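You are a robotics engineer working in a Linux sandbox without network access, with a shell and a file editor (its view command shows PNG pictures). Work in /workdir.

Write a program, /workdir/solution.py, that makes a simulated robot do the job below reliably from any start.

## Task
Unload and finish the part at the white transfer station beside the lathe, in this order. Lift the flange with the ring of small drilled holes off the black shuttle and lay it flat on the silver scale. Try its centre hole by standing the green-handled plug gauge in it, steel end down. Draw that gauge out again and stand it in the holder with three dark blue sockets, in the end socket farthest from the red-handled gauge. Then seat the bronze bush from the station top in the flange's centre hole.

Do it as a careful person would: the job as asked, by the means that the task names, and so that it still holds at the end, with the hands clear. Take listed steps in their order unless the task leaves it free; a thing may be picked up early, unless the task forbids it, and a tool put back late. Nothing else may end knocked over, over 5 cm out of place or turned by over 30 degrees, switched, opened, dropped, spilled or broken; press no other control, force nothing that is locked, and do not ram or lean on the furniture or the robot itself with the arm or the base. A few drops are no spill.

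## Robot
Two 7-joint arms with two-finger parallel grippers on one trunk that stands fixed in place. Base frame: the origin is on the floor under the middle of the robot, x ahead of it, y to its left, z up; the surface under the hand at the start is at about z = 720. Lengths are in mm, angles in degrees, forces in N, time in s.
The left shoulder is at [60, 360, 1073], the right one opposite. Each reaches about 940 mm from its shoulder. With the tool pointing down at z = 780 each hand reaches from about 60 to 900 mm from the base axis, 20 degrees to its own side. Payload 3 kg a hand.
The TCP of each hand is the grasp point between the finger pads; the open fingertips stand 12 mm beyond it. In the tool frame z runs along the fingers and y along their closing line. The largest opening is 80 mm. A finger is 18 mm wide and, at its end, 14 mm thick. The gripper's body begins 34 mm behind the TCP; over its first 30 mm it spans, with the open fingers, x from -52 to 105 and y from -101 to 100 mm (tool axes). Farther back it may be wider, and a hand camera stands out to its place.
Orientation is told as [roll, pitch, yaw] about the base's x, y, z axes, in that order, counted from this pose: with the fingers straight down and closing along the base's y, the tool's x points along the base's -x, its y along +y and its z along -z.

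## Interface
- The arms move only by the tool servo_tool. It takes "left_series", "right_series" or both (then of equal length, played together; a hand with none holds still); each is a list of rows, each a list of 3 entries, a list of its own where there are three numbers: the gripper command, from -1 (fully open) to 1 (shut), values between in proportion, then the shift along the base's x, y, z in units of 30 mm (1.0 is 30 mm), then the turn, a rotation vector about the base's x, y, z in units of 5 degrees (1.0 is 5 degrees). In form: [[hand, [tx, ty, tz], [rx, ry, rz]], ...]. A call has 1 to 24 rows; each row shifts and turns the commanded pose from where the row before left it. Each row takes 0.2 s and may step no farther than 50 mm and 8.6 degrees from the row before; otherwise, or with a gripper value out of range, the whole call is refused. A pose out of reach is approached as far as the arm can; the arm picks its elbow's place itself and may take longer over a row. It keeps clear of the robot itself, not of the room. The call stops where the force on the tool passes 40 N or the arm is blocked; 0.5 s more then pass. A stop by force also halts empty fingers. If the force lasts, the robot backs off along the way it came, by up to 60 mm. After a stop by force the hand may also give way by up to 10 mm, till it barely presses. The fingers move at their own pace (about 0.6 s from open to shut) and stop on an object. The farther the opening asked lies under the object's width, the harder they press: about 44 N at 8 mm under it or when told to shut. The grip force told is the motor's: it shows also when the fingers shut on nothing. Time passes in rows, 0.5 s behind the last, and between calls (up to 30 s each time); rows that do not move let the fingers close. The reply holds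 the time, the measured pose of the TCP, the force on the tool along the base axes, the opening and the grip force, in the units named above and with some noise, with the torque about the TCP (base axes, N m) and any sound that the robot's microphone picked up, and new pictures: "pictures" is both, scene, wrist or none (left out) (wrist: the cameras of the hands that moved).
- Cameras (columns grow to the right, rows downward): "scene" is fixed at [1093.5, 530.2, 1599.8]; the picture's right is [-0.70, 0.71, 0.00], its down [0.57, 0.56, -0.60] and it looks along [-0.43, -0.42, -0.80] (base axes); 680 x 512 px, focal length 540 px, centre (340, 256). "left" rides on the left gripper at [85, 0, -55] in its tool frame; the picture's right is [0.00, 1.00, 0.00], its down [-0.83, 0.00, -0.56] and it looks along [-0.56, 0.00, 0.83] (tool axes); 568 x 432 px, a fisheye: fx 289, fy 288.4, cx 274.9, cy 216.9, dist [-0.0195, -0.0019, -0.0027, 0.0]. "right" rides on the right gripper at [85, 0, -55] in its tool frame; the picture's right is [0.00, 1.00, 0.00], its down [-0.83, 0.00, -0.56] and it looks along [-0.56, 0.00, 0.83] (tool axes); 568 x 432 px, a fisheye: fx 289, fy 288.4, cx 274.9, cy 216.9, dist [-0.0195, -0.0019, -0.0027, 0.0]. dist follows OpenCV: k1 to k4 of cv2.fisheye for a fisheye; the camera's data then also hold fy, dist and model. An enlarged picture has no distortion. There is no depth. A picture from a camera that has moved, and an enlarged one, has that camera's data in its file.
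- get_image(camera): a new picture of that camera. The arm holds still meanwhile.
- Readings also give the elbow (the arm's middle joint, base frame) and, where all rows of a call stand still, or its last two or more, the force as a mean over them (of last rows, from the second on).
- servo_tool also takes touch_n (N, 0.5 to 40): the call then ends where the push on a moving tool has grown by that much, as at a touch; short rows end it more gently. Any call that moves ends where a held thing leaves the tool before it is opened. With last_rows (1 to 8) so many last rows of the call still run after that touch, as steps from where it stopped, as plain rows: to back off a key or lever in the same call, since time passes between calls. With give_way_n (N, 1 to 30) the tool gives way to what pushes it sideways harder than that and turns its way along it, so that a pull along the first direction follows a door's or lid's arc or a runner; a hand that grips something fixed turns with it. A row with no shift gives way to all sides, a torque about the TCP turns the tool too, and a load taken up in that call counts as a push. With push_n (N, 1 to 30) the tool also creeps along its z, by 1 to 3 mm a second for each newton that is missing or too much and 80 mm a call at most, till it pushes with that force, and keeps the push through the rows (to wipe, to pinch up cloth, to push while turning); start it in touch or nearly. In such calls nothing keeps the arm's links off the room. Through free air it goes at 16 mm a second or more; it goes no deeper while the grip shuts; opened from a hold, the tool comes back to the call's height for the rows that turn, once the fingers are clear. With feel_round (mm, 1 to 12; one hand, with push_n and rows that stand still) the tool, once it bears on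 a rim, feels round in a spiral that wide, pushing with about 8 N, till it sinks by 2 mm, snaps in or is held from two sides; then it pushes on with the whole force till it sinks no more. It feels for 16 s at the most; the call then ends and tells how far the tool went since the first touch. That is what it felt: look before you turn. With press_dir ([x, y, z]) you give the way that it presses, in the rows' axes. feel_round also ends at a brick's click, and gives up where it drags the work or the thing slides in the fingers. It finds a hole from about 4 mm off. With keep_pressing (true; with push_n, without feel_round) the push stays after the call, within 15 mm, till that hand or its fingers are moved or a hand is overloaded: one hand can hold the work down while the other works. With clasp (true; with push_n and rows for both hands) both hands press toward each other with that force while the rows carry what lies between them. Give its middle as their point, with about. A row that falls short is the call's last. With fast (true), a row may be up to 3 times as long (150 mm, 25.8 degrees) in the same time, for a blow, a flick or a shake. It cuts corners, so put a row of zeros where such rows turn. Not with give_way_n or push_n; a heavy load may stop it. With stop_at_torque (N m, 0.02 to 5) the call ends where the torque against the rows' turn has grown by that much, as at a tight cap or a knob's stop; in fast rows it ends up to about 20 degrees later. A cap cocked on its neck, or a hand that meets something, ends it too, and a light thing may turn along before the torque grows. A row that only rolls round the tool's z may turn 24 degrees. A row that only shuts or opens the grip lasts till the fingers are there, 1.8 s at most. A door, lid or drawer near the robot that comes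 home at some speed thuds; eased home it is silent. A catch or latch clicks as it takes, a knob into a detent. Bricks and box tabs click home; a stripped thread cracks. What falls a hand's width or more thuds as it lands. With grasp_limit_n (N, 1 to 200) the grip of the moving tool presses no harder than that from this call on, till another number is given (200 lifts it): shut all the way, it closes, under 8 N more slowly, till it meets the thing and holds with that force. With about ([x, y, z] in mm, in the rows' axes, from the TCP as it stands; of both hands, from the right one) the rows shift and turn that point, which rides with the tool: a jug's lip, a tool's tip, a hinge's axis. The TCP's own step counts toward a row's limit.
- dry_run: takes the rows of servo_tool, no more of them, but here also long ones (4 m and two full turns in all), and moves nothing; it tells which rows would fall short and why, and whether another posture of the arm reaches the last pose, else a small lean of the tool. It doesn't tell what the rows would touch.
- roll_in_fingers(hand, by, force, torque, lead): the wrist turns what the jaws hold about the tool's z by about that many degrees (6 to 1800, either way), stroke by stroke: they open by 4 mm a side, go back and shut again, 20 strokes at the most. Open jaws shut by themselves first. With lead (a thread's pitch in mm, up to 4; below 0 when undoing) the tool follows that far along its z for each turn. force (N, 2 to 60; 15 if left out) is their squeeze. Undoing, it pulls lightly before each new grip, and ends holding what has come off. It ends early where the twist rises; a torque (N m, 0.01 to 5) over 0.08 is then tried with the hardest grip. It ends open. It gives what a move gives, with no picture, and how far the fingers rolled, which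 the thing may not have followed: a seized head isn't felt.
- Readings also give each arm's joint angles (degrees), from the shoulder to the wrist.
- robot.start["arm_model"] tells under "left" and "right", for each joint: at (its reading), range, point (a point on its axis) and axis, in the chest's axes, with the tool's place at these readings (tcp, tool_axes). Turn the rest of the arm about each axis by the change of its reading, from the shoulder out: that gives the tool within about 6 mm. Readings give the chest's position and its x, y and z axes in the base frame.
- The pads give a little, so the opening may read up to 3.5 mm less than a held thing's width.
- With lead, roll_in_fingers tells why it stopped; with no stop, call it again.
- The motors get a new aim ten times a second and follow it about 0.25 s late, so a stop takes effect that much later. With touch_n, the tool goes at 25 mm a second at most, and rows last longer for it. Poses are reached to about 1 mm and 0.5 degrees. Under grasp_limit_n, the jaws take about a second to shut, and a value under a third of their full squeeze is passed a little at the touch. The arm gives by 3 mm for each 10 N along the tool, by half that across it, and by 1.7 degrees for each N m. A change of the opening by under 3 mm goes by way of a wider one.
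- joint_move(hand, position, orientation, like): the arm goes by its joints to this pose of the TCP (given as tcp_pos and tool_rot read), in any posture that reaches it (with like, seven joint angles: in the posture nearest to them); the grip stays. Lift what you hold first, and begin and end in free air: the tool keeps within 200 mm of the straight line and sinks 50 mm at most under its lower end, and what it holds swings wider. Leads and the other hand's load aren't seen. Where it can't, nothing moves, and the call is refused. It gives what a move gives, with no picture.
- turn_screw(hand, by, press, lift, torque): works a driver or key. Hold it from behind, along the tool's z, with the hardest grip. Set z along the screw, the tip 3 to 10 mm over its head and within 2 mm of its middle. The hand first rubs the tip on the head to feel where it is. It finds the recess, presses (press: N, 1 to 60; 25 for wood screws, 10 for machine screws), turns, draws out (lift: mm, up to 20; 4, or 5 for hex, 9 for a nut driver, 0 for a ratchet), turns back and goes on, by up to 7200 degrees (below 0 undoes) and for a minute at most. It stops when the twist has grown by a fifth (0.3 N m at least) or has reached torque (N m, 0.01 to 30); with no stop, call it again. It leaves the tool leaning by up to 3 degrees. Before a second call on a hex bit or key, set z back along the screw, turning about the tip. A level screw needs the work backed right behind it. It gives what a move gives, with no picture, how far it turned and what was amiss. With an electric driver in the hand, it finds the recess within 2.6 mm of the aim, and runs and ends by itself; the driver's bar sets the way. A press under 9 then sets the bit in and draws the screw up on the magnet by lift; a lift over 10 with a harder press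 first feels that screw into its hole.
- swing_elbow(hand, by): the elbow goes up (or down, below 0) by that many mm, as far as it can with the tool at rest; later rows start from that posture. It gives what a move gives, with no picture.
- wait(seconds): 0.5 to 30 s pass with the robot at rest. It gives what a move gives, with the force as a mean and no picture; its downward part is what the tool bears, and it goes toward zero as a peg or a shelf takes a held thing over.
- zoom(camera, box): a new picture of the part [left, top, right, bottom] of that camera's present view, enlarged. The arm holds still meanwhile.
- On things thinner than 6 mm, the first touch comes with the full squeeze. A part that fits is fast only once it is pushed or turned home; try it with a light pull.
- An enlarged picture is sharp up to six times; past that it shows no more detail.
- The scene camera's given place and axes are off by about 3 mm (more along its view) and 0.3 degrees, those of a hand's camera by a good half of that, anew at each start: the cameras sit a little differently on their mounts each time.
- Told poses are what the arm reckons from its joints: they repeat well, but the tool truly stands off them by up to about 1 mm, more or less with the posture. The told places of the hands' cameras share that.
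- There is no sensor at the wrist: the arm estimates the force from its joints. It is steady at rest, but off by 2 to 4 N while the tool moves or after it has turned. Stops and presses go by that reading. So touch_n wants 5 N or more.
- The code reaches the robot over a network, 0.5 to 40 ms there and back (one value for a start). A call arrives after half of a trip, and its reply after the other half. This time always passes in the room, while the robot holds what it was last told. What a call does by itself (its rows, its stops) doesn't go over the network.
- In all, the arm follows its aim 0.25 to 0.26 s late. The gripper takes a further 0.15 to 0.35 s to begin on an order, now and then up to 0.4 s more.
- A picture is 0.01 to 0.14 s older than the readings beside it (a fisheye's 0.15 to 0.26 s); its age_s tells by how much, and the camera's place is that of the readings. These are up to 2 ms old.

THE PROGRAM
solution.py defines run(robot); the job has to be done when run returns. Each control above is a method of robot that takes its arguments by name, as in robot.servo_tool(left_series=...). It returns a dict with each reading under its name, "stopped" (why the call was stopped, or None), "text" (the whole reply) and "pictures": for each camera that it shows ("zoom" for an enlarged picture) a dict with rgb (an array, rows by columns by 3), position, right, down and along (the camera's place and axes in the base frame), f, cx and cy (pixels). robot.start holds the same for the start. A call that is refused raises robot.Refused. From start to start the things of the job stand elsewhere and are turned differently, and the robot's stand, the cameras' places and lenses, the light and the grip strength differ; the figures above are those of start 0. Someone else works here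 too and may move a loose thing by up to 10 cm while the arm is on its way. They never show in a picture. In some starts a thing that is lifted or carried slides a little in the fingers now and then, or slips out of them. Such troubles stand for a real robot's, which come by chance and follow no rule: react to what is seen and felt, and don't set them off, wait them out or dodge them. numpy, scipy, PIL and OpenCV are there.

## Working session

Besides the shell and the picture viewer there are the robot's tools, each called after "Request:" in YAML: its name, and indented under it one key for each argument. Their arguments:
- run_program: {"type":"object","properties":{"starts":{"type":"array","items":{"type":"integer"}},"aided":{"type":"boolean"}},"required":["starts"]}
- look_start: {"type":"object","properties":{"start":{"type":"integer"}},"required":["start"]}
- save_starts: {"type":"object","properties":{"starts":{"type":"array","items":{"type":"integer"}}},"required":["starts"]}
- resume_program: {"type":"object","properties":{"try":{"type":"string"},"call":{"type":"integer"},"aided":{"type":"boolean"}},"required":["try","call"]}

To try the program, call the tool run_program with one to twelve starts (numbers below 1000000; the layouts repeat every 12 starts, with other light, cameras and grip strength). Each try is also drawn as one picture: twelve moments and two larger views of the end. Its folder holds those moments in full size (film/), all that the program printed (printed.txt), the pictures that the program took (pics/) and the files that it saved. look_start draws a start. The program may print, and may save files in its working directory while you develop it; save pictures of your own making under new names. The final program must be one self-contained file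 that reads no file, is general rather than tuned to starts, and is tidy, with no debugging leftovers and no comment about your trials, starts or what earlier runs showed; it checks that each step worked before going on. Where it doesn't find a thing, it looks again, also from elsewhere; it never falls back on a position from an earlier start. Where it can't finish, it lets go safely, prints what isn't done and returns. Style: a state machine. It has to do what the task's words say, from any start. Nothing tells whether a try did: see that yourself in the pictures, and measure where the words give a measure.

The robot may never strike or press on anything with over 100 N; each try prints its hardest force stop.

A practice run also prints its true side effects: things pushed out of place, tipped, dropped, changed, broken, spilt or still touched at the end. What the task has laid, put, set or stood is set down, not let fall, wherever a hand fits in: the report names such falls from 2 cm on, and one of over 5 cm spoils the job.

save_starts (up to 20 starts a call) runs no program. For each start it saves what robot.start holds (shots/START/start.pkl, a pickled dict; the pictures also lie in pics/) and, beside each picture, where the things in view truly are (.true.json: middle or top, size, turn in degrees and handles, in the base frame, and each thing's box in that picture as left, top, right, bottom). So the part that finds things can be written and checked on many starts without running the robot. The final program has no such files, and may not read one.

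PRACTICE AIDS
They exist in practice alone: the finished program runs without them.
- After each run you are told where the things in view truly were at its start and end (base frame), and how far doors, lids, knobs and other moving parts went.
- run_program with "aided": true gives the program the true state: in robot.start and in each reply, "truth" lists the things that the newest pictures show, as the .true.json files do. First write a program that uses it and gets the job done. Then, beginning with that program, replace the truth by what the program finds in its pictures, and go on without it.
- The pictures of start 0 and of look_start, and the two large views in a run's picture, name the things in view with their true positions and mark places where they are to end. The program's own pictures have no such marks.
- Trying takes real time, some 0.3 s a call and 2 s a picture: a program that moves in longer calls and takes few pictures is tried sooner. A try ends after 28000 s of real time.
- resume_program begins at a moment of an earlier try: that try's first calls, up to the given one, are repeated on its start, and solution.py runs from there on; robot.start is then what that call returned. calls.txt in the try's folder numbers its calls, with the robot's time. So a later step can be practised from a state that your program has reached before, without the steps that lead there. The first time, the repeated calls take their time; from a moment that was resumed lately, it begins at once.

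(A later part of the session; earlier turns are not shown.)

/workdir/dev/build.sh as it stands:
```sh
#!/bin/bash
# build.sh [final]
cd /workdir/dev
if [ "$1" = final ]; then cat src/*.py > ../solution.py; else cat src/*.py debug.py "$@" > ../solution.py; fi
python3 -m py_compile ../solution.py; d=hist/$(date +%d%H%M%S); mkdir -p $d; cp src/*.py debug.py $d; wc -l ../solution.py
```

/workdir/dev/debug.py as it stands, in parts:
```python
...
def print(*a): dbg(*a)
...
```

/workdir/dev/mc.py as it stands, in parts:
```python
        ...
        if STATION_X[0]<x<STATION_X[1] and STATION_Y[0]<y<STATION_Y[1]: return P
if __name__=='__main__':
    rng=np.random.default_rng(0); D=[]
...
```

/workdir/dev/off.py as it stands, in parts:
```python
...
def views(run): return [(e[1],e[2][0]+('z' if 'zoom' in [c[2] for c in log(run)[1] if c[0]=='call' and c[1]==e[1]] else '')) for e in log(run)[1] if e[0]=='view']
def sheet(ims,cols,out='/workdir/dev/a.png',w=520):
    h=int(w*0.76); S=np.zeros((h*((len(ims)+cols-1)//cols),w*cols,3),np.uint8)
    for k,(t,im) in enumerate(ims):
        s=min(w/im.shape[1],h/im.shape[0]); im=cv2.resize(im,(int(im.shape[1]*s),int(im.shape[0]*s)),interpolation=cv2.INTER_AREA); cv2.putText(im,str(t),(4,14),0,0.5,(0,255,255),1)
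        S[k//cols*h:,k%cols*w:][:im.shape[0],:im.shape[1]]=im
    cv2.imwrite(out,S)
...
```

Request:
run_program:
  starts: [96,97,98,99,100,101,102,103,104,105,106,107]

```text
start 96: the program ran to its end; ended at 399 s after 256 calls; force stops 0; side effects: none; picture: runs/047_start96/film.png
truly, at the start (base frame, mm): drilled flange middle [806.0, 382.0, 798.0], turned -45.0 degrees; parts scale middle [904.0, 144.0, 729.0], turned -105.0 degrees; green plug gauge middle [605.0, -26.0, 777.0], turned 162.0 degrees; drilled flange bore top [809.0, 379.0, 783.0], turned 11.0 degrees; left gauge socket top [515.0, -51.0, 728.0], turned -45.0 degrees; bronze bush middle [744.0, -181.0, 734.0], turned 104.0 degrees; red plug gauge middle [597.0, -133.0, 785.0], turned -46.0 degrees; gauge holder middle [556.0, -92.0, 736.0], turned -45.0 degrees; shuttle middle [806.0, 382.0, 757.0], slid to 0.0 (shut 0.0, open 340.0); socket middle [345.0, 91.0, 734.0], turned -45.0 degrees; parts scale tare button middle [807.0, 114.0, 739.0], slid to -0.0 (shut 0.0, open 2.0)
truly, at the end (base frame, mm): drilled flange middle [876.0, 150.0, 754.0], turned 79.0 degrees; parts scale middle [904.0, 144.0, 729.0], turned -105.0 degrees; green plug gauge middle [515.0, -50.0, 785.0], turned -35.0 degrees; drilled flange bore top [876.0, 150.0, 738.0], turned 134.0 degrees; left gauge socket top [515.0, -51.0, 728.0], turned -45.0 degrees; bronze bush middle [876.0, 150.0, 753.0], turned 38.0 degrees; shuttle middle [806.0, 382.0, 757.0], slid to 0.0 (shut 0.0, open 340.0)
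truly, parts that move: shuttle slides from 0 (shut) to 340 (open) mm: 0 at the start, 0 to 0 on the way, 0 at the end; parts scale tare button slides from 0 (shut) to 2 (open) mm: -0 at the start, -0 to -0 on the way, -0 at the end; shuttle valve turns from -40 (shut) to 40 (open) degrees: -40 at the start, -40 to -40 on the way, -40 at the end; station air cock turns from 0 (shut) to 90 (open) degrees: 90 at the start, 90 to 90 on the way, 90 at the end
Done: lay the flange on the scale.
Done: stand the green gauge in the flange's centre hole.
Done: stand the green gauge in the holder.
Done: seat the bush in the flange.
The job is done.

start 97: the program ran to its end; ended at 337 s after 252 calls; force stops 1, the hardest at 40 N; side effects: none; picture: runs/047_start97/film.png
truly, at the start (base frame, mm): drilled flange middle [840.0, 149.0, 798.0], turned -90.0 degrees; parts scale middle [783.0, -131.0, 729.0], turned -16.0 degrees; green plug gauge middle [324.0, 179.0, 777.0], turned 142.0 degrees; drilled flange bore top [840.0, 145.0, 783.0], turned -34.0 degrees; left gauge socket top [360.0, 95.0, 728.0], turned -90.0 degrees; bronze bush middle [437.0, -7.0, 734.0], turned 111.0 degrees; red plug gauge middle [360.0, -23.0, 785.0], turned -90.0 degrees; gauge holder middle [360.0, 37.0, 736.0], turned -90.0 degrees; socket middle [340.0, 318.0, 734.0], turned -90.0 degrees; parts scale tare button middle [813.0, -229.0, 739.0], slid to -0.0 (shut 0.0, open 2.0)
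truly, at the end (base frame, mm): drilled flange middle [774.0, -62.0, 754.0], turned -114.0 degrees; parts scale middle [769.0, -67.0, 729.0], turned -14.0 degrees; green plug gauge middle [360.0, 94.0, 785.0], turned 65.0 degrees; drilled flange bore top [774.0, -62.0, 738.0], turned -59.0 degrees; left gauge socket top [360.0, 95.0, 728.0], turned -90.0 degrees; bronze bush middle [774.0, -62.0, 753.0], turned -61.0 degrees
truly, parts that move: parts scale tare button slides from 0 (shut) to 2 (open) mm: -0 at the start, -0 to -0 on the way, -0 at the end; shuttle slides from 0 (shut) to 340 (open) mm: 0 at the start, 0 to 0 on the way, 0 at the end; shuttle valve turns from -40 (shut) to 40 (open) degrees: -40 at the start, -40 to -40 on the way, -40 at the end; station air cock turns from 0 (shut) to 90 (open) degrees: 90 at the start, 90 to 90 on the way, 90 at the end
Setback while going to lay the flange on the scale: the scale is not where it was seen.
Done: lay the flange on the scale.
Done: stand the green gauge in the flange's centre hole.
Done: stand the green gauge in the holder.
Done: seat the bush in the flange.
The job is done.

start 98: the program ran to its end; ended at 447 s after 308 calls; force stops 0; side effects: none; picture: runs/047_start98/film.png
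truly, at the start (base frame, mm): drilled flange middle [840.0, 49.0, 798.0], turned -90.0 degrees; parts scale middle [797.0, -194.0, 729.0], turned -5.0 degrees; green plug gauge middle [381.0, 72.0, 777.0], turned -24.0 degrees; drilled flange bore top [840.0, 45.0, 783.0], turned -34.0 degrees; left gauge socket top [360.0, -25.0, 728.0], turned -90.0 degrees; bronze bush middle [435.0, -110.0, 734.0], turned 123.0 degrees; red plug gauge middle [360.0, -143.0, 785.0], turned -90.0 degrees; socket middle [340.0, 198.0, 734.0], turned -90.0 degrees; gauge holder middle [360.0, -83.0, 736.0], turned -90.0 degrees; parts scale tare button middle [845.0, -284.0, 739.0], slid to -0.0 (shut 0.0, open 2.0)
truly, at the end (base frame, mm): drilled flange middle [797.0, -190.0, 754.0], turned -132.0 degrees; parts scale middle [797.0, -194.0, 729.0], turned -5.0 degrees; green plug gauge middle [359.0, -25.0, 785.0], turned 40.0 degrees; drilled flange bore top [797.0, -190.0, 738.0], turned -77.0 degrees; left gauge socket top [360.0, -25.0, 728.0], turned -90.0 degrees; bronze bush middle [797.0, -190.0, 753.0], turned 70.0 degrees
truly, parts that move: parts scale tare button slides from 0 (shut) to 2 (open) mm: -0 at the start, -0 to -0 on the way, -0 at the end; shuttle slides from 0 (shut) to 340 (open) mm: 0 at the start, 0 to 0 on the way, 0 at the end; shuttle valve turns from -40 (shut) to 40 (open) degrees: -40 at the start, -40 to -40 on the way, -40 at the end; station air cock turns from 0 (shut) to 90 (open) degrees: 90 at the start, 90 to 90 on the way, 90 at the end
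Setback while going to lay the flange on the scale: a finger landed on the flange.
Setback while going to lay the flange on the scale: a finger landed on the flange.
Setback while going to lay the flange on the scale: a finger landed on the flange.
Setback while going to lay the flange on the scale: a finger landed on the flange.
Done: lay the flange on the scale.
Done: stand the green gauge in the flange's centre hole.
Done: stand the green gauge in the holder.
Setback while going to seat the bush in the flange: the bush has slid, or its resting place has moved.
Done: seat the bush in the flange.
The job is done.

start 99: the program ran to its end; ended at 418 s after 277 calls; force stops 0; side effects: none; picture: runs/047_start99/film.png
truly, at the start (base frame, mm): drilled flange middle [771.0, 346.0, 798.0], turned -45.0 degrees; parts scale middle [875.0, 97.0, 729.0], turned 8.0 degrees; green plug gauge middle [356.0, 23.0, 777.0], turned 120.0 degrees; drilled flange bore top [774.0, 343.0, 783.0], turned 11.0 degrees; left gauge socket top [480.0, -86.0, 728.0], turned -45.0 degrees; bronze bush middle [733.0, -176.0, 734.0], turned -73.0 degrees; red plug gauge middle [562.0, -168.0, 785.0], turned -46.0 degrees; gauge holder middle [521.0, -127.0, 736.0], turned -45.0 degrees; socket middle [310.0, 56.0, 734.0], turned -45.0 degrees; shuttle middle [770.0, 347.0, 757.0], slid to 0.0 (shut 0.0, open 340.0)
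truly, at the end (base frame, mm): drilled flange middle [863.0, 111.0, 754.0], turned 72.0 degrees; parts scale middle [875.0, 97.0, 729.0], turned 8.0 degrees; green plug gauge middle [480.0, -85.0, 785.0], turned 25.0 degrees; drilled flange bore top [863.0, 111.0, 738.0], turned 127.0 degrees; left gauge socket top [480.0, -86.0, 728.0], turned -45.0 degrees; bronze bush middle [863.0, 111.0, 753.0], turned -60.0 degrees; shuttle middle [770.0, 347.0, 757.0], slid to 0.0 (shut 0.0, open 340.0)
truly, parts that move: shuttle slides from 0 (shut) to 340 (open) mm: 0 at the start, 0 to 0 on the way, 0 at the end; parts scale tare button slides from 0 (shut) to 2 (open) mm: -0 at the start, -0 to -0 on the way, -0 at the end; jog handwheel turns from 0 (shut) to 360 (open) degrees: 0 at the start, 0 to 0 on the way, 0 at the end; lathe emergency stop slides from 0 (shut) to 7 (open) mm: 0 at the start, 0 to 0 on the way, 0 at the end; shuttle valve turns from -40 (shut) to 40 (open) degrees: -40 at the start, -40 to -40 on the way, -40 at the end; station air cock turns from 0 (shut) to 90 (open) degrees: 90 at the start, 90 to 90 on the way, 90 at the end
Done: lay the flange on the scale.
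Done: stand the green gauge in the flange's centre hole.
Done: stand the green gauge in the holder.
Setback while going to seat the bush in the flange: the bush or something near it is not where it was seen.
Done: seat the bush in the flange.
The job is done.

start 100: the program ran to its end; ended at 322 s after 242 calls; force stops 0; side effects: none; picture: runs/047_start100/film.png
truly, at the start (base frame, mm): drilled flange middle [790.0, -301.0, 798.0], turned -90.0 degrees; parts scale middle [628.0, -551.0, 729.0], turned 62.0 degrees; green plug gauge middle [335.0, -220.0, 777.0], turned 151.0 degrees; drilled flange bore top [790.0, -305.0, 783.0], turned -34.0 degrees; left gauge socket top [310.0, -364.0, 728.0], turned -90.0 degrees; bronze bush middle [444.0, -407.0, 734.0], turned 84.0 degrees; red plug gauge middle [310.0, -481.0, 785.0], turned -90.0 degrees; gauge holder middle [310.0, -422.0, 736.0], turned -90.0 degrees; socket middle [290.0, -140.0, 734.0], turned -90.0 degrees; parts scale tare button middle [730.0, -543.0, 739.0], slid to -0.0 (shut 0.0, open 2.0)
truly, at the end (base frame, mm): drilled flange middle [704.0, -557.0, 754.0], turned 153.0 degrees; parts scale middle [704.0, -557.0, 729.0], turned 64.0 degrees; green plug gauge middle [310.0, -365.0, 785.0], turned 80.0 degrees; drilled flange bore top [704.0, -557.0, 738.0], turned -152.0 degrees; left gauge socket top [310.0, -364.0, 728.0], turned -90.0 degrees; bronze bush middle [704.0, -557.0, 753.0], turned 84.0 degrees; red plug gauge middle [310.0, -481.0, 785.0], turned -90.0 degrees; parts scale tare button middle [806.0, -545.0, 739.0], slid to -0.0 (shut 0.0, open 2.0); gauge holder middle [310.0, -422.0, 736.0], turned -90.0 degrees
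truly, parts that move: parts scale tare button slides from 0 (shut) to 2 (open) mm: -0 at the start, -0 to -0 on the way, -0 at the end; shuttle slides from 0 (shut) to 340 (open) mm: 0 at the start, 0 to 0 on the way, 0 at the end; station air cock turns from 0 (shut) to 90 (open) degrees: 90 at the start, 90 to 90 on the way, 90 at the end; shuttle valve turns from -40 (shut) to 40 (open) degrees: -40 at the start, -40 to -40 on the way, -40 at the end
Setback while going to lay the flange on the scale: the scale is not where it was seen.
Done: lay the flange on the scale.
Done: stand the green gauge in the flange's centre hole.
Done: stand the green gauge in the holder.
Done: seat the bush in the flange.
The job is done.

start 101: the program ran to its end; ended at 658 s after 490 calls; force stops 0; side effects: none; picture: runs/047_start101/film.png
truly, at the start (base frame, mm): drilled flange middle [790.0, -301.0, 798.0], turned -90.0 degrees; parts scale middle [790.0, -547.0, 729.0], turned -121.0 degrees; green plug gauge middle [375.0, -416.0, 777.0], turned -3.0 degrees; drilled flange bore top [790.0, -305.0, 783.0], turned -34.0 degrees; left gauge socket top [310.0, -375.0, 728.0], turned -90.0 degrees; bronze bush middle [303.0, -649.0, 734.0], turned 18.0 degrees; red plug gauge middle [310.0, -492.0, 785.0], turned -90.0 degrees; gauge holder middle [310.0, -433.0, 736.0], turned -90.0 degrees; parts scale tare button middle [688.0, -549.0, 739.0], slid to -0.0 (shut 0.0, open 2.0)
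truly, at the end (base frame, mm): drilled flange middle [793.0, -576.0, 754.0], turned -87.0 degrees; parts scale middle [790.0, -547.0, 729.0], turned -121.0 degrees; green plug gauge middle [310.0, -375.0, 785.0], turned 59.0 degrees; drilled flange bore top [793.0, -576.0, 738.0], turned -32.0 degrees; left gauge socket top [310.0, -375.0, 728.0], turned -90.0 degrees; bronze bush middle [793.0, -576.0, 753.0], turned -50.0 degrees; parts scale tare button middle [688.0, -549.0, 739.0], slid to -0.0 (shut 0.0, open 2.0); red plug gauge middle [310.0, -492.0, 785.0], turned -90.0 degrees; gauge holder middle [310.0, -433.0, 736.0], turned -90.0 degrees
truly, parts that move: parts scale tare button slides from 0 (shut) to 2 (open) mm: -0 at the start, -0 to -0 on the way, -0 at the end; shuttle slides from 0 (shut) to 340 (open) mm: 0 at the start, 0 to 0 on the way, 0 at the end; shuttle valve turns from -40 (shut) to 40 (open) degrees: -40 at the start, -40 to -40 on the way, -40 at the end; station air cock turns from 0 (shut) to 90 (open) degrees: 90 at the start, 90 to 90 on the way, 90 at the end
Done: lay the flange on the scale.
Done: stand the green gauge in the flange's centre hole.
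Done: stand the green gauge in the holder.
Setback while going to seat the bush in the flange: the bush stands on the edge of the bore.
Setback while going to seat the bush in the flange: the bush stands on the edge of the bore.
Setback while going to seat the bush in the flange: the bush stands on the edge of the bore.
Setback while going to seat the bush in the flange: the bush stands on the edge of the bore.
Setback while going to seat the bush in the flange: the bush stands on the edge of the bore.
Setback while going to seat the bush in the flange: the arm did not get through (stopped in row 8 (right hand): the arm was blocked; the commanded pose is now the measured one).
Done: seat the bush in the flange.
Setback while going to stand the green gauge in the holder: the green gauge seems to have been moved.
Done: stand the green gauge in the holder.
The job is done.

start 102: the program ran to its end; ended at 383 s after 269 calls; force stops 0; side effects: none; picture: runs/047_start102/film.png
truly, at the start (base frame, mm): drilled flange middle [771.0, 346.0, 798.0], turned -45.0 degrees; parts scale middle [882.0, 168.0, 729.0], turned 126.0 degrees; green plug gauge middle [407.0, 36.0, 777.0], turned -46.0 degrees; drilled flange bore top [774.0, 343.0, 783.0], turned 11.0 degrees; left gauge socket top [457.0, -18.0, 728.0], turned -45.0 degrees; bronze bush middle [658.0, -46.0, 734.0], turned 33.0 degrees; red plug gauge middle [540.0, -101.0, 785.0], turned -45.0 degrees; gauge holder middle [498.0, -59.0, 736.0], turned -45.0 degrees; shuttle middle [770.0, 347.0, 757.0], slid to 0.0 (shut 0.0, open 340.0)
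truly, at the end (base frame, mm): drilled flange middle [879.0, 165.0, 754.0], turned 72.0 degrees; parts scale middle [882.0, 168.0, 729.0], turned 126.0 degrees; green plug gauge middle [457.0, -19.0, 785.0], turned -155.0 degrees; drilled flange bore top [879.0, 165.0, 738.0], turned 127.0 degrees; left gauge socket top [457.0, -18.0, 728.0], turned -45.0 degrees; bronze bush middle [879.0, 165.0, 753.0], turned 113.0 degrees; shuttle middle [770.0, 347.0, 757.0], slid to 0.0 (shut 0.0, open 340.0)
truly, parts that move: shuttle slides from 0 (shut) to 340 (open) mm: 0 at the start, 0 to 0 on the way, 0 at the end; parts scale tare button slides from 0 (shut) to 2 (open) mm: -0 at the start, -0 to -0 on the way, -0 at the end; shuttle valve turns from -40 (shut) to 40 (open) degrees: -40 at the start, -40 to -40 on the way, -40 at the end; station air cock turns from 0 (shut) to 90 (open) degrees: 90 at the start, 90 to 90 on the way, 90 at the end
Done: lay the flange on the scale.
Done: stand the green gauge in the flange's centre hole.
Done: stand the green gauge in the holder.
Setback while going to seat the bush in the flange: the bush has slid, or its resting place has moved.
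Done: seat the bush in the flange.
The job is done.

start 103: the program ran to its end; ended at 336 s after 240 calls; force stops 0; side effects: none; picture: runs/047_start103/film.png
truly, at the start (base frame, mm): drilled flange middle [771.0, 346.0, 798.0], turned -45.0 degrees; parts scale middle [928.0, 151.0, 729.0], turned 129.0 degrees; green plug gauge middle [324.0, 58.0, 777.0], turned -6.0 degrees; drilled flange bore top [774.0, 343.0, 783.0], turned 11.0 degrees; left gauge socket top [468.0, -29.0, 728.0], turned -45.0 degrees; bronze bush middle [395.0, 19.0, 734.0], turned -76.0 degrees; red plug gauge middle [551.0, -112.0, 785.0], turned -45.0 degrees; gauge holder middle [509.0, -70.0, 736.0], turned -45.0 degrees; shuttle middle [770.0, 347.0, 757.0], slid to 0.0 (shut 0.0, open 340.0)
truly, at the end (base frame, mm): drilled flange middle [881.0, 169.0, 754.0], turned 84.0 degrees; parts scale middle [928.0, 151.0, 729.0], turned 129.0 degrees; green plug gauge middle [468.0, -29.0, 785.0], turned -95.0 degrees; drilled flange bore top [881.0, 169.0, 738.0], turned 139.0 degrees; left gauge socket top [468.0, -29.0, 728.0], turned -45.0 degrees; bronze bush middle [881.0, 169.0, 753.0], turned -122.0 degrees; shuttle middle [770.0, 347.0, 757.0], slid to 0.0 (shut 0.0, open 340.0)
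truly, parts that move: shuttle slides from 0 (shut) to 340 (open) mm: 0 at the start, 0 to 0 on the way, 0 at the end; parts scale tare button slides from 0 (shut) to 2 (open) mm: -0 at the start, -0 to -0 on the way, -0 at the end; jog handwheel turns from 0 (shut) to 360 (open) degrees: 0 at the start, 0 to 0 on the way, 0 at the end; lathe emergency stop slides from 0 (shut) to 7 (open) mm: 0 at the start, 0 to 0 on the way, 0 at the end; station air cock turns from 0 (shut) to 90 (open) degrees: 90 at the start, 90 to 90 on the way, 90 at the end; shuttle valve turns from -40 (shut) to 40 (open) degrees: -40 at the start, -40 to -40 on the way, -40 at the end
Done: lay the flange on the scale.
Done: stand the green gauge in the flange's centre hole.
Done: stand the green gauge in the holder.
Setback while going to seat the bush in the flange: the bush stands on the edge of the bore.
Done: seat the bush in the flange.
The job is done.

start 104: the program ran to its end; ended at 331 s after 236 calls; force stops 0; side effects: none; picture: runs/047_start104/film.png
truly, at the start (base frame, mm): drilled flange middle [840.0, 149.0, 798.0], turned -90.0 degrees; parts scale middle [756.0, -110.0, 729.0], turned 156.0 degrees; green plug gauge middle [357.0, 176.0, 777.0], turned 44.0 degrees; drilled flange bore top [840.0, 145.0, 783.0], turned -34.0 degrees; left gauge socket top [360.0, 106.0, 728.0], turned -90.0 degrees; bronze bush middle [390.0, -195.0, 734.0], turned 70.0 degrees; socket middle [340.0, 329.0, 734.0], turned -90.0 degrees; parts scale tare button middle [741.0, -9.0, 739.0], slid to -0.0 (shut 0.0, open 2.0); gauge holder middle [360.0, 48.0, 736.0], turned -90.0 degrees; red plug gauge middle [360.0, -12.0, 785.0], turned -90.0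 degrees
truly, at the end (base frame, mm): drilled flange middle [726.0, -64.0, 754.0], turned -156.0 degrees; parts scale middle [731.0, -63.0, 729.0], turned 155.0 degrees; green plug gauge middle [361.0, 106.0, 785.0], turned 80.0 degrees; drilled flange bore top [726.0, -64.0, 738.0], turned -101.0 degrees; left gauge socket top [360.0, 106.0, 728.0], turned -90.0 degrees; bronze bush middle [726.0, -64.0, 753.0], turned 103.0 degrees
truly, parts that move: parts scale tare button slides from 0 (shut) to 2 (open) mm: -0 at the start, -0 to -0 on the way, -0 at the end; shuttle slides from 0 (shut) to 340 (open) mm: 0 at the start, 0 to 0 on the way, 0 at the end; shuttle valve turns from -40 (shut) to 40 (open) degrees: -40 at the start, -40 to -40 on the way, -40 at the end; station air cock turns from 0 (shut) to 90 (open) degrees: 90 at the start, 90 to 90 on the way, 90 at the end
Setback while going to lay the flange on the scale: the scale is not where it was seen.
Done: lay the flange on the scale.
Done: stand the green gauge in the flange's centre hole.
Done: stand the green gauge in the holder.
Setback while going to seat the bush in the flange: the arm did not get through (stopped in row 6 (right hand): the held thing left the tool; the commanded pose is now the measured one).
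Done: seat the bush in the flange.
The job is done.

start 105: the program ran to its end; ended at 275 s after 192 calls; force stops 0; side effects: none; picture: runs/047_start105/film.png
truly, at the start (base frame, mm): drilled flange middle [771.0, 346.0, 798.0], turned -45.0 degrees; parts scale middle [810.0, 101.0, 729.0], turned 109.0 degrees; green plug gauge middle [356.0, 101.0, 777.0], turned 7.0 degrees; drilled flange bore top [774.0, 343.0, 783.0], turned 11.0 degrees; left gauge socket top [468.0, -29.0, 728.0], turned -45.0 degrees; bronze bush middle [603.0, -47.0, 734.0], turned -150.0 degrees; red plug gauge middle [551.0, -112.0, 785.0], turned -45.0 degrees; gauge holder middle [509.0, -70.0, 736.0], turned -45.0 degrees; shuttle middle [770.0, 347.0, 757.0], slid to 0.0 (shut 0.0, open 340.0)
truly, at the end (base frame, mm): drilled flange middle [806.0, 99.0, 754.0], turned 13.0 degrees; parts scale middle [810.0, 101.0, 729.0], turned 109.0 degrees; green plug gauge middle [468.0, -29.0, 785.0], turned -94.0 degrees; drilled flange bore top [806.0, 99.0, 738.0], turned 68.0 degrees; left gauge socket top [468.0, -29.0, 728.0], turned -45.0 degrees; bronze bush middle [806.0, 99.0, 753.0], turned -97.0 degrees; shuttle middle [770.0, 347.0, 757.0], slid to 0.0 (shut 0.0, open 340.0)
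truly, parts that move: shuttle slides from 0 (shut) to 340 (open) mm: 0 at the start, 0 to 0 on the way, 0 at the end; parts scale tare button slides from 0 (shut) to 2 (open) mm: -0 at the start, -0 to -0 on the way, -0 at the end; station air cock turns from 0 (shut) to 90 (open) degrees: 90 at the start, 90 to 90 on the way, 90 at the end; shuttle valve turns from -40 (shut) to 40 (open) degrees: -40 at the start, -40 to -40 on the way, -40 at the end
Done: lay the flange on the scale.
Done: stand the green gauge in the flange's centre hole.
Done: stand the green gauge in the holder.
Done: seat the bush in the flange.
The job is done.

start 106: the program ran to its end; ended at 287 s after 187 calls; force stops 0; side effects: none; picture: runs/047_start106/film.png
truly, at the start (base frame, mm): drilled flange middle [840.0, 149.0, 798.0], turned -90.0 degrees; parts scale middle [716.0, -42.0, 729.0], turned 69.0 degrees; green plug gauge middle [350.0, 192.0, 777.0], turned 29.0 degrees; drilled flange bore top [840.0, 145.0, 783.0], turned -34.0 degrees; left gauge socket top [328.0, 50.0, 728.0], turned -90.0 degrees; bronze bush middle [599.0, -205.0, 734.0], turned 24.0 degrees; red plug gauge middle [328.0, -66.0, 785.0], turned -91.0 degrees; gauge holder middle [328.0, -8.0, 736.0], turned -90.0 degrees; parts scale tare button middle [816.0, -22.0, 739.0], slid to -0.0 (shut 0.0, open 2.0)
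truly, at the end (base frame, mm): drilled flange middle [716.0, -37.0, 754.0], turned -141.0 degrees; parts scale middle [716.0, -42.0, 729.0], turned 69.0 degrees; green plug gauge middle [320.0, 19.0, 765.0], turned 171.0 degrees; drilled flange bore top [716.0, -37.0, 738.0], turned -86.0 degrees; left gauge socket top [327.0, 48.0, 728.0], turned -90.0 degrees; bronze bush middle [599.0, -205.0, 734.0], turned 24.0 degrees
truly, parts that move: parts scale tare button slides from 0 (shut) to 2 (open) mm: -0 at the start, -0 to -0 on the way, -0 at the end; shuttle slides from 0 (shut) to 340 (open) mm: 0 at the start, 0 to 0 on the way, 0 at the end; station air cock turns from 0 (shut) to 90 (open) degrees: 90 at the start, 90 to 90 on the way, 90 at the end; shuttle valve turns from -40 (shut) to 40 (open) degrees: -40 at the start, -40 to -40 on the way, -40 at the end
Done: lay the flange on the scale.
Done: stand the green gauge in the flange's centre hole.
Setback while going to stand the green gauge in the holder: the green gauge is not in the fingers.
Setback while going to stand the green gauge in the holder: no hand can take the green gauge there.
Setback while going to stand the green gauge in the holder: no hand can take the green gauge there.
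Setback while going to stand the green gauge in the holder: no hand can take the green gauge there.
Setback while going to stand the green gauge in the holder: no hand can take the green gauge there.
Setback while going to stand the green gauge in the holder: no hand can take the green gauge there.
Setback while going to stand the green gauge in the holder: no hand can take the green gauge there.
Setback while going to stand the green gauge in the holder: no hand can take the green gauge there.
Setback while going to stand the green gauge in the holder: no hand can take the green gauge there.
Setback while going to stand the green gauge in the holder: no hand can take the green gauge there.
Setback while going to stand the green gauge in the holder: no hand can take the green gauge there.
Setback while going to stand the green gauge in the holder: no hand can take the green gauge there.
Setback while going to stand the green gauge in the holder: no hand can take the green gauge there.
Setback while going to stand the green gauge in the holder: no hand can take the green gauge there.
Setback while going to stand the green gauge in the holder: no hand can take the green gauge there.
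Not done: stand the green gauge in the holder; seat the bush in the flange.

start 107: the program ran to its end; ended at 439 s after 298 calls; force stops 0; side effects: none; picture: runs/047_start107/film.png
truly, at the start (base frame, mm): drilled flange middle [840.0, 149.0, 798.0], turned -90.0 degrees; parts scale middle [798.0, -116.0, 729.0], turned -76.0 degrees; green plug gauge middle [357.0, 186.0, 777.0], turned -169.0 degrees; drilled flange bore top [840.0, 145.0, 783.0], turned -34.0 degrees; left gauge socket top [360.0, 111.0, 728.0], turned -90.0 degrees; bronze bush middle [437.0, -166.0, 734.0], turned -159.0 degrees; socket middle [340.0, 335.0, 734.0], turned -90.0 degrees; parts scale tare button middle [727.0, -190.0, 739.0], slid to -0.0 (shut 0.0, open 2.0); gauge holder middle [360.0, 53.0, 736.0], turned -90.0 degrees; red plug gauge middle [360.0, -7.0, 785.0], turned -90.0 degrees
truly, at the end (base frame, mm): drilled flange middle [792.0, -115.0, 754.0], turned -118.0 degrees; parts scale middle [798.0, -116.0, 729.0], turned -76.0 degrees; green plug gauge middle [360.0, 110.0, 785.0], turned -70.0 degrees; drilled flange bore top [792.0, -115.0, 738.0], turned -63.0 degrees; left gauge socket top [360.0, 111.0, 728.0], turned -90.0 degrees; bronze bush middle [792.0, -115.0, 753.0], turned -149.0 degrees
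truly, parts that move: parts scale tare button slides from 0 (shut) to 2 (open) mm: -0 at the start, -0 to -0 on the way, -0 at the end; shuttle slides from 0 (shut) to 340 (open) mm: 0 at the start, 0 to 0 on the way, 0 at the end; shuttle valve turns from -40 (shut) to 40 (open) degrees: -40 at the start, -40 to -40 on the way, -40 at the end; station air cock turns from 0 (shut) to 90 (open) degrees: 90 at the start, 90 to 90 on the way, 90 at the end
Done: lay the flange on the scale.
Done: stand the green gauge in the flange's centre hole.
Done: stand the green gauge in the holder.
Done: seat the bush in the flange.
The job is done.
```

```bash
cd /workdir/dev; cp ../solution.py final_047.py; bash build.sh
```

```text
2214 ../solution.py
```

Request:
run_program:
  starts: [97,98,101,106]
  aided: true

```text
start 97: the program ran to its end; ended at 350 s after 248 calls; force stops 0; side effects: none; picture: runs/048_start97/film.png
truly, at the start (base frame, mm): drilled flange middle [840.0, 149.0, 798.0], turned -90.0 degrees; parts scale middle [783.0, -131.0, 729.0], turned -16.0 degrees; green plug gauge middle [324.0, 179.0, 777.0], turned 142.0 degrees; drilled flange bore top [840.0, 145.0, 783.0], turned -34.0 degrees; left gauge socket top [360.0, 95.0, 728.0], turned -90.0 degrees; bronze bush middle [437.0, -7.0, 734.0], turned 111.0 degrees; red plug gauge middle [360.0, -23.0, 785.0], turned -90.0 degrees; gauge holder middle [360.0, 37.0, 736.0], turned -90.0 degrees; socket middle [340.0, 318.0, 734.0], turned -90.0 degrees; parts scale tare button middle [813.0, -229.0, 739.0], slid to -0.0 (shut 0.0, open 2.0)
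truly, at the end (base frame, mm): drilled flange middle [776.0, -135.0, 754.0], turned -122.0 degrees; parts scale middle [783.0, -131.0, 729.0], turned -16.0 degrees; green plug gauge middle [360.0, 95.0, 785.0], turned -140.0 degrees; drilled flange bore top [776.0, -135.0, 738.0], turned -67.0 degrees; left gauge socket top [360.0, 95.0, 728.0], turned -90.0 degrees; bronze bush middle [776.0, -135.0, 753.0], turned 20.0 degrees
truly, parts that move: parts scale tare button slides from 0 (shut) to 2 (open) mm: -0 at the start, -0 to -0 on the way, -0 at the end; shuttle slides from 0 (shut) to 340 (open) mm: 0 at the start, 0 to 0 on the way, 0 at the end; shuttle valve turns from -40 (shut) to 40 (open) degrees: -40 at the start, -40 to -40 on the way, -40 at the end; station air cock turns from 0 (shut) to 90 (open) degrees: 90 at the start, 90 to 90 on the way, 90 at the end
cpu 32 {} ['The job is done.']

start 98: the program ran to its end; ended at 571 s after 375 calls; force stops 0; side effects: none; picture: runs/048_start98/film.png
truly, at the start (base frame, mm): drilled flange middle [840.0, 49.0, 798.0], turned -90.0 degrees; parts scale middle [797.0, -194.0, 729.0], turned -5.0 degrees; green plug gauge middle [381.0, 72.0, 777.0], turned -24.0 degrees; drilled flange bore top [840.0, 45.0, 783.0], turned -34.0 degrees; left gauge socket top [360.0, -25.0, 728.0], turned -90.0 degrees; bronze bush middle [435.0, -110.0, 734.0], turned 123.0 degrees; red plug gauge middle [360.0, -143.0, 785.0], turned -90.0 degrees; socket middle [340.0, 198.0, 734.0], turned -90.0 degrees; gauge holder middle [360.0, -83.0, 736.0], turned -90.0 degrees; parts scale tare button middle [845.0, -284.0, 739.0], slid to -0.0 (shut 0.0, open 2.0)
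truly, at the end (base frame, mm): drilled flange middle [788.0, -196.0, 754.0], turned -64.0 degrees; parts scale middle [797.0, -194.0, 729.0], turned -5.0 degrees; green plug gauge middle [360.0, -25.0, 785.0], turned 40.0 degrees; drilled flange bore top [788.0, -196.0, 738.0], turned -9.0 degrees; left gauge socket top [360.0, -25.0, 728.0], turned -90.0 degrees; bronze bush middle [788.0, -196.0, 753.0], turned -74.0 degrees
truly, parts that move: parts scale tare button slides from 0 (shut) to 2 (open) mm: -0 at the start, -0 to -0 on the way, -0 at the end; shuttle slides from 0 (shut) to 340 (open) mm: 0 at the start, 0 to 0 on the way, 0 at the end; shuttle valve turns from -40 (shut) to 40 (open) degrees: -40 at the start, -40 to -40 on the way, -40 at the end; station air cock turns from 0 (shut) to 90 (open) degrees: 90 at the start, 90 to 90 on the way, 90 at the end
cpu 81 {'the green gauge is not in the fingers.': 1, 'the bush is not in the fingers.': 3} ['The job is done.']

start 101: the program ran to its end; ended at 335 s after 241 calls; force stops 0; side effects: none; picture: runs/048_start101/film.png
truly, at the start (base frame, mm): drilled flange middle [790.0, -301.0, 798.0], turned -90.0 degrees; parts scale middle [790.0, -547.0, 729.0], turned -121.0 degrees; green plug gauge middle [375.0, -416.0, 777.0], turned -3.0 degrees; drilled flange bore top [790.0, -305.0, 783.0], turned -34.0 degrees; left gauge socket top [310.0, -375.0, 728.0], turned -90.0 degrees; bronze bush middle [303.0, -649.0, 734.0], turned 18.0 degrees; red plug gauge middle [310.0, -492.0, 785.0], turned -90.0 degrees; gauge holder middle [310.0, -433.0, 736.0], turned -90.0 degrees; parts scale tare button middle [688.0, -549.0, 739.0], slid to -0.0 (shut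 0.0, open 2.0)
truly, at the end (base frame, mm): drilled flange middle [785.0, -542.0, 754.0], turned -94.0 degrees; parts scale middle [790.0, -547.0, 729.0], turned -121.0 degrees; green plug gauge middle [310.0, -376.0, 785.0], turned -100.0 degrees; drilled flange bore top [785.0, -542.0, 738.0], turned -39.0 degrees; left gauge socket top [310.0, -375.0, 728.0], turned -90.0 degrees; bronze bush middle [785.0, -542.0, 753.0], turned -57.0 degrees; parts scale tare button middle [688.0, -549.0, 739.0], slid to -0.0 (shut 0.0, open 2.0); red plug gauge middle [310.0, -492.0, 785.0], turned -90.0 degrees; gauge holder middle [310.0, -433.0, 736.0], turned -90.0 degrees
truly, parts that move: parts scale tare button slides from 0 (shut) to 2 (open) mm: -0 at the start, -0 to -0 on the way, -0 at the end; shuttle slides from 0 (shut) to 340 (open) mm: 0 at the start, 0 to 0 on the way, 0 at the end; shuttle valve turns from -40 (shut) to 40 (open) degrees: -40 at the start, -40 to -40 on the way, -40 at the end; station air cock turns from 0 (shut) to 90 (open) degrees: 90 at the start, 90 to 90 on the way, 90 at the end
cpu 44 {} ['The job is done.']

start 106: the program ran to its end; ended at 296 s after 210 calls; force stops 0; side effects: none; picture: runs/048_start106/film.png
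truly, at the start (base frame, mm): drilled flange middle [840.0, 149.0, 798.0], turned -90.0 degrees; parts scale middle [716.0, -42.0, 729.0], turned 69.0 degrees; green plug gauge middle [350.0, 192.0, 777.0], turned 29.0 degrees; drilled flange bore top [840.0, 145.0, 783.0], turned -34.0 degrees; left gauge socket top [328.0, 50.0, 728.0], turned -90.0 degrees; bronze bush middle [599.0, -205.0, 734.0], turned 24.0 degrees; red plug gauge middle [328.0, -66.0, 785.0], turned -91.0 degrees; gauge holder middle [328.0, -8.0, 736.0], turned -90.0 degrees; parts scale tare button middle [816.0, -22.0, 739.0], slid to -0.0 (shut 0.0, open 2.0)
truly, at the end (base frame, mm): drilled flange middle [715.0, -35.0, 754.0], turned -143.0 degrees; parts scale middle [716.0, -42.0, 729.0], turned 69.0 degrees; green plug gauge middle [327.0, 50.0, 785.0], turned -40.0 degrees; drilled flange bore top [715.0, -35.0, 738.0], turned -88.0 degrees; left gauge socket top [328.0, 50.0, 728.0], turned -90.0 degrees; bronze bush middle [715.0, -35.0, 753.0], turned 101.0 degrees
truly, parts that move: parts scale tare button slides from 0 (shut) to 2 (open) mm: -0 at the start, -0 to -0 on the way, -0 at the end; shuttle slides from 0 (shut) to 340 (open) mm: 0 at the start, 0 to 0 on the way, 0 at the end; station air cock turns from 0 (shut) to 90 (open) degrees: 90 at the start, 90 to 90 on the way, 90 at the end; shuttle valve turns from -40 (shut) to 40 (open) degrees: -40 at the start, -40 to -40 on the way, -40 at the end
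cpu 30 {} ['The job is done.']
```

```bash
cd /workdir/runs/047_start97; ls; ls pics | head -8; ls pics | wc -l; head -c 1500 calls.txt; echo; grep -n -i "stop\|force" calls.txt | cut -c1-250 | head; cat pics/$(ls pics | grep json | sed -n 5p)
```

```text
calls.txt
film
film.png
pics
printed.txt
solution.py
000_left.json
000_left.png
000_right.json
000_right.png
000_scene.json
000_scene.png
001_scene.json
001_scene.png
142
1 0.4 s get_image
2 0.4 s get_image
3 0.5 s get_image
4 2.5 s servo_tool
5 4.2 s servo_tool
6 5.9 s servo_tool
7 7.6 s servo_tool
8 9.1 s servo_tool
9 10.6 s servo_tool
10 12.1 s servo_tool
11 13.6 s servo_tool
12 13.6 s get_image
13 21.0 s servo_tool
14 21.0 s get_image
15 24.6 s servo_tool
16 25.4 s swing_elbow
17 26.2 s swing_elbow
18 27.0 s swing_elbow
19 27.0 s get_image
20 28.4 s servo_tool
21 29.5 s servo_tool
22 32.6 s servo_tool
23 32.6 s get_image
24 34.2 s servo_tool
25 37.7 s servo_tool
26 37.7 s get_image
27 38.4 s servo_tool
28 40.7 s servo_tool
29 41.5 s swing_elbow
30 42.3 s swing_elbow
31 43.1 s swing_elbow
32 43.1 s get_image
33 43.6 s get_image
34 44.3 s servo_tool
35 47.5 s servo_tool
36 47.5 s get_image
37 48.3 s servo_tool
38 50.5 s servo_tool
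39 50.5 s get_image
40 50.6 s get_image
41 52.9 s servo_tool
42 55.9 s servo_tool
43 56.7 s swing_elbow
44 57.5 s swing_elbow
45 58.3 s swing_elbow
46 58.3 s get_image
47 61.3 s servo_tool
48 62.1 s swing_elbow
49 62.9 s swing_elbow
50 63.8 s swing_elbow
51 63.8 s get_image
52 64.0 s get_image
53 64.8 s servo_tool
54 67.4 s servo_tool
55 67.4 s get_image
56 68.1 s servo_tool
57 70.4 s servo_tool
58 70.5 s get_image
59 70.5 s get_image
60 72.6 s servo_tool
61 73.5 s servo_tool
62 76.0 s servo_tool
63 78.7 s servo_tool
64 80.7 s wait
65 84.3 s servo_tool
66 84.3 s get_image
67 88.1 s servo_tool
68 89.8 s servo_tool
69 91.4 s servo_tool
70 92.9 s servo_tool
71 94.5 s servo_tool
72 95.3 s swing_elbow
73 96.1 s swing_el
{"position": [497.2, 354.3, 1132.0], "right": [0.0009, 1.0, 0.0001], "down": [0.828, -0.0008, 0.5609], "along": [0.5609, -0.0004, -0.828], "f": 289.0, "cx": 274.9, "cy": 216.9, "fy": 288.4, "dist": [-0.0195, -0.0019, -0.0027, 0.0], "model": "fisheye", "age_s": 0.2}
```

View /workdir/runs/047_start106/film.png

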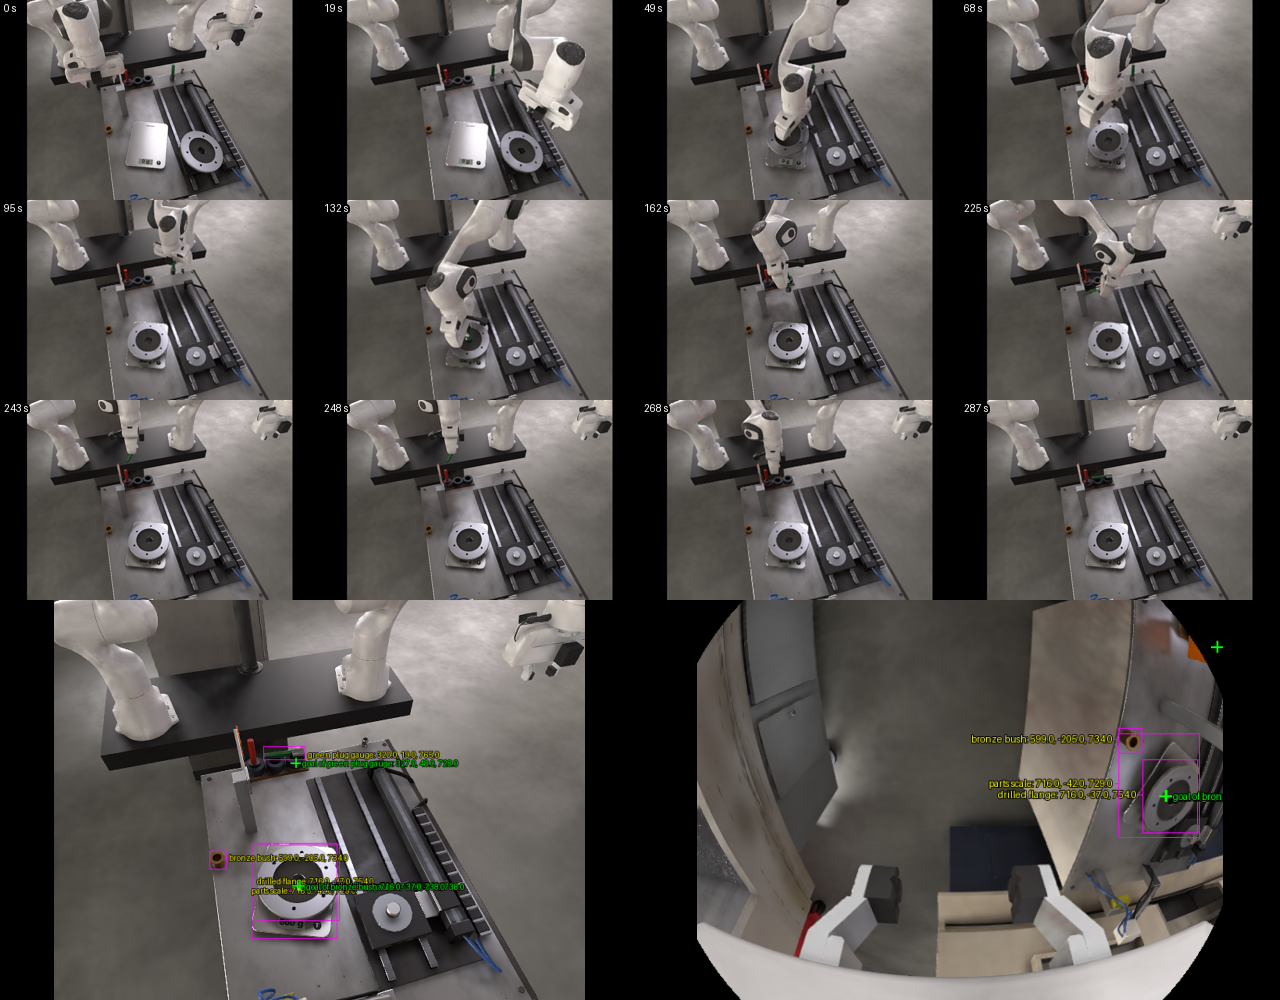

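```bash
cd /workdir/dev; cat > pv.py <<'E'
"""pv.py RUN [nums...] : list or sheet the saved pics of a run"""
import sys,glob,json,cv2,numpy as np,os
from scipy.spatial.transform import Rotation
def sheet(ims,cols,out='/workdir/dev/a.png',w=440):
    h=int(w*0.76); S=np.zeros((h*((len(ims)+cols-1)//cols),w*cols,3),np.uint8)
    for k,(t,im) in enumerate(ims):
        s=min(w/im.shape[1],h/im.shape[0]); im=cv2.resize(im,(int(im.shape[1]*s),int(im.shape[0]*s)),interpolation=cv2.INTER_AREA); cv2.putText(im,str(t),(4,14),0,0.5,(0,255,255),1)
        S[k//cols*h:,k%cols*w:][:im.shape[0],:im.shape[1]]=im
    cv2.imwrite(out,S)
def tool(f):
    d=json.load(open(f[:-3]+'json')); r,dn,al=(np.array(d[k]) for k in('right','down','along'))
    M=np.c_[r,dn,al]@np.linalg.inv(np.c_[[0,1,0],[-0.828,0,-0.5609],[-0.5609,0,0.828]])
    p=np.array(d['position'])-M@[85,0,-55]
    e=Rotation.from_matrix(M@np.diag([-1,1,-1])).as_euler('xyz',degrees=True)
    return np.r_[p,e].round().astype(int).tolist()
fs=sorted(glob.glob(f'/workdir/runs/{sys.argv[1]}/pics/*.png'))
if __name__=='__main__':
  if len(sys.argv)==2 or ':' in sys.argv[2]:
    a,b=map(int,(sys.argv[2:] or ['0:999'])[0].split(':'))
    print('; '.join(os.path.basename(f)[:5]+(str(tool(f)).replace(',','') if 'left' in f or 'right' in f else '') for f in fs if a<=int(os.path.basename(f)[:3])<=b))
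  else:
    ims=[(os.path.basename(f),cv2.imread(f)) for a in sys.argv[2:] for f in fs if int(os.path.basename(f)[:3])==int(a)]
    sheet(ims,min(3,len(ims)) if len(ims)!=4 else 2)
E
python3 pv.py 047_start106 45:99
```

```text
048_l[684 0 764 0 0 -141]; 049_s; 058_l[717 -43 977 1 0 -141]; 065_l[352 190 977 1 0 -49]; 069_l[351 191 859 1 20 -43]; 070_z; 080_l[352 190 866 0 20 -43]; 082_z; 087_s; 088_l[595 35 891 0 20 -94]; 090_z; 093_l[716 -42 884 0 20 -120]; 095_z; 098_l[716 -43 861 0 20 -120]
```

```bash
cd /workdir/dev; python3 pv.py 047_start106 120:199
```

```text
120_z; 128_l[716 -39 884 0 20 -119]; 130_z; 133_s; 134_l[457 22 883 0 20 -106]; 136_z; 139_s; 142_l[382 37 974 0 0 -102]; 156_r[415 -37 974 0 0 0]; 169_r[420 -10 791 0 30 79]; 170_z; 178_r[420 -11 792 0 30 76]; 180_z; 181_z; 182_s; 188_r[327 -10 973 0 0 76]; 190_z; 191_s; 192_s; 193_s; 194_s; 195_s; 196_s; 197_s; 198_s; 199_s
```

```bash
cd /workdir/dev; python3 pv.py 047_start106 156 169 178 188 190 191
```

```text
(no output)
```

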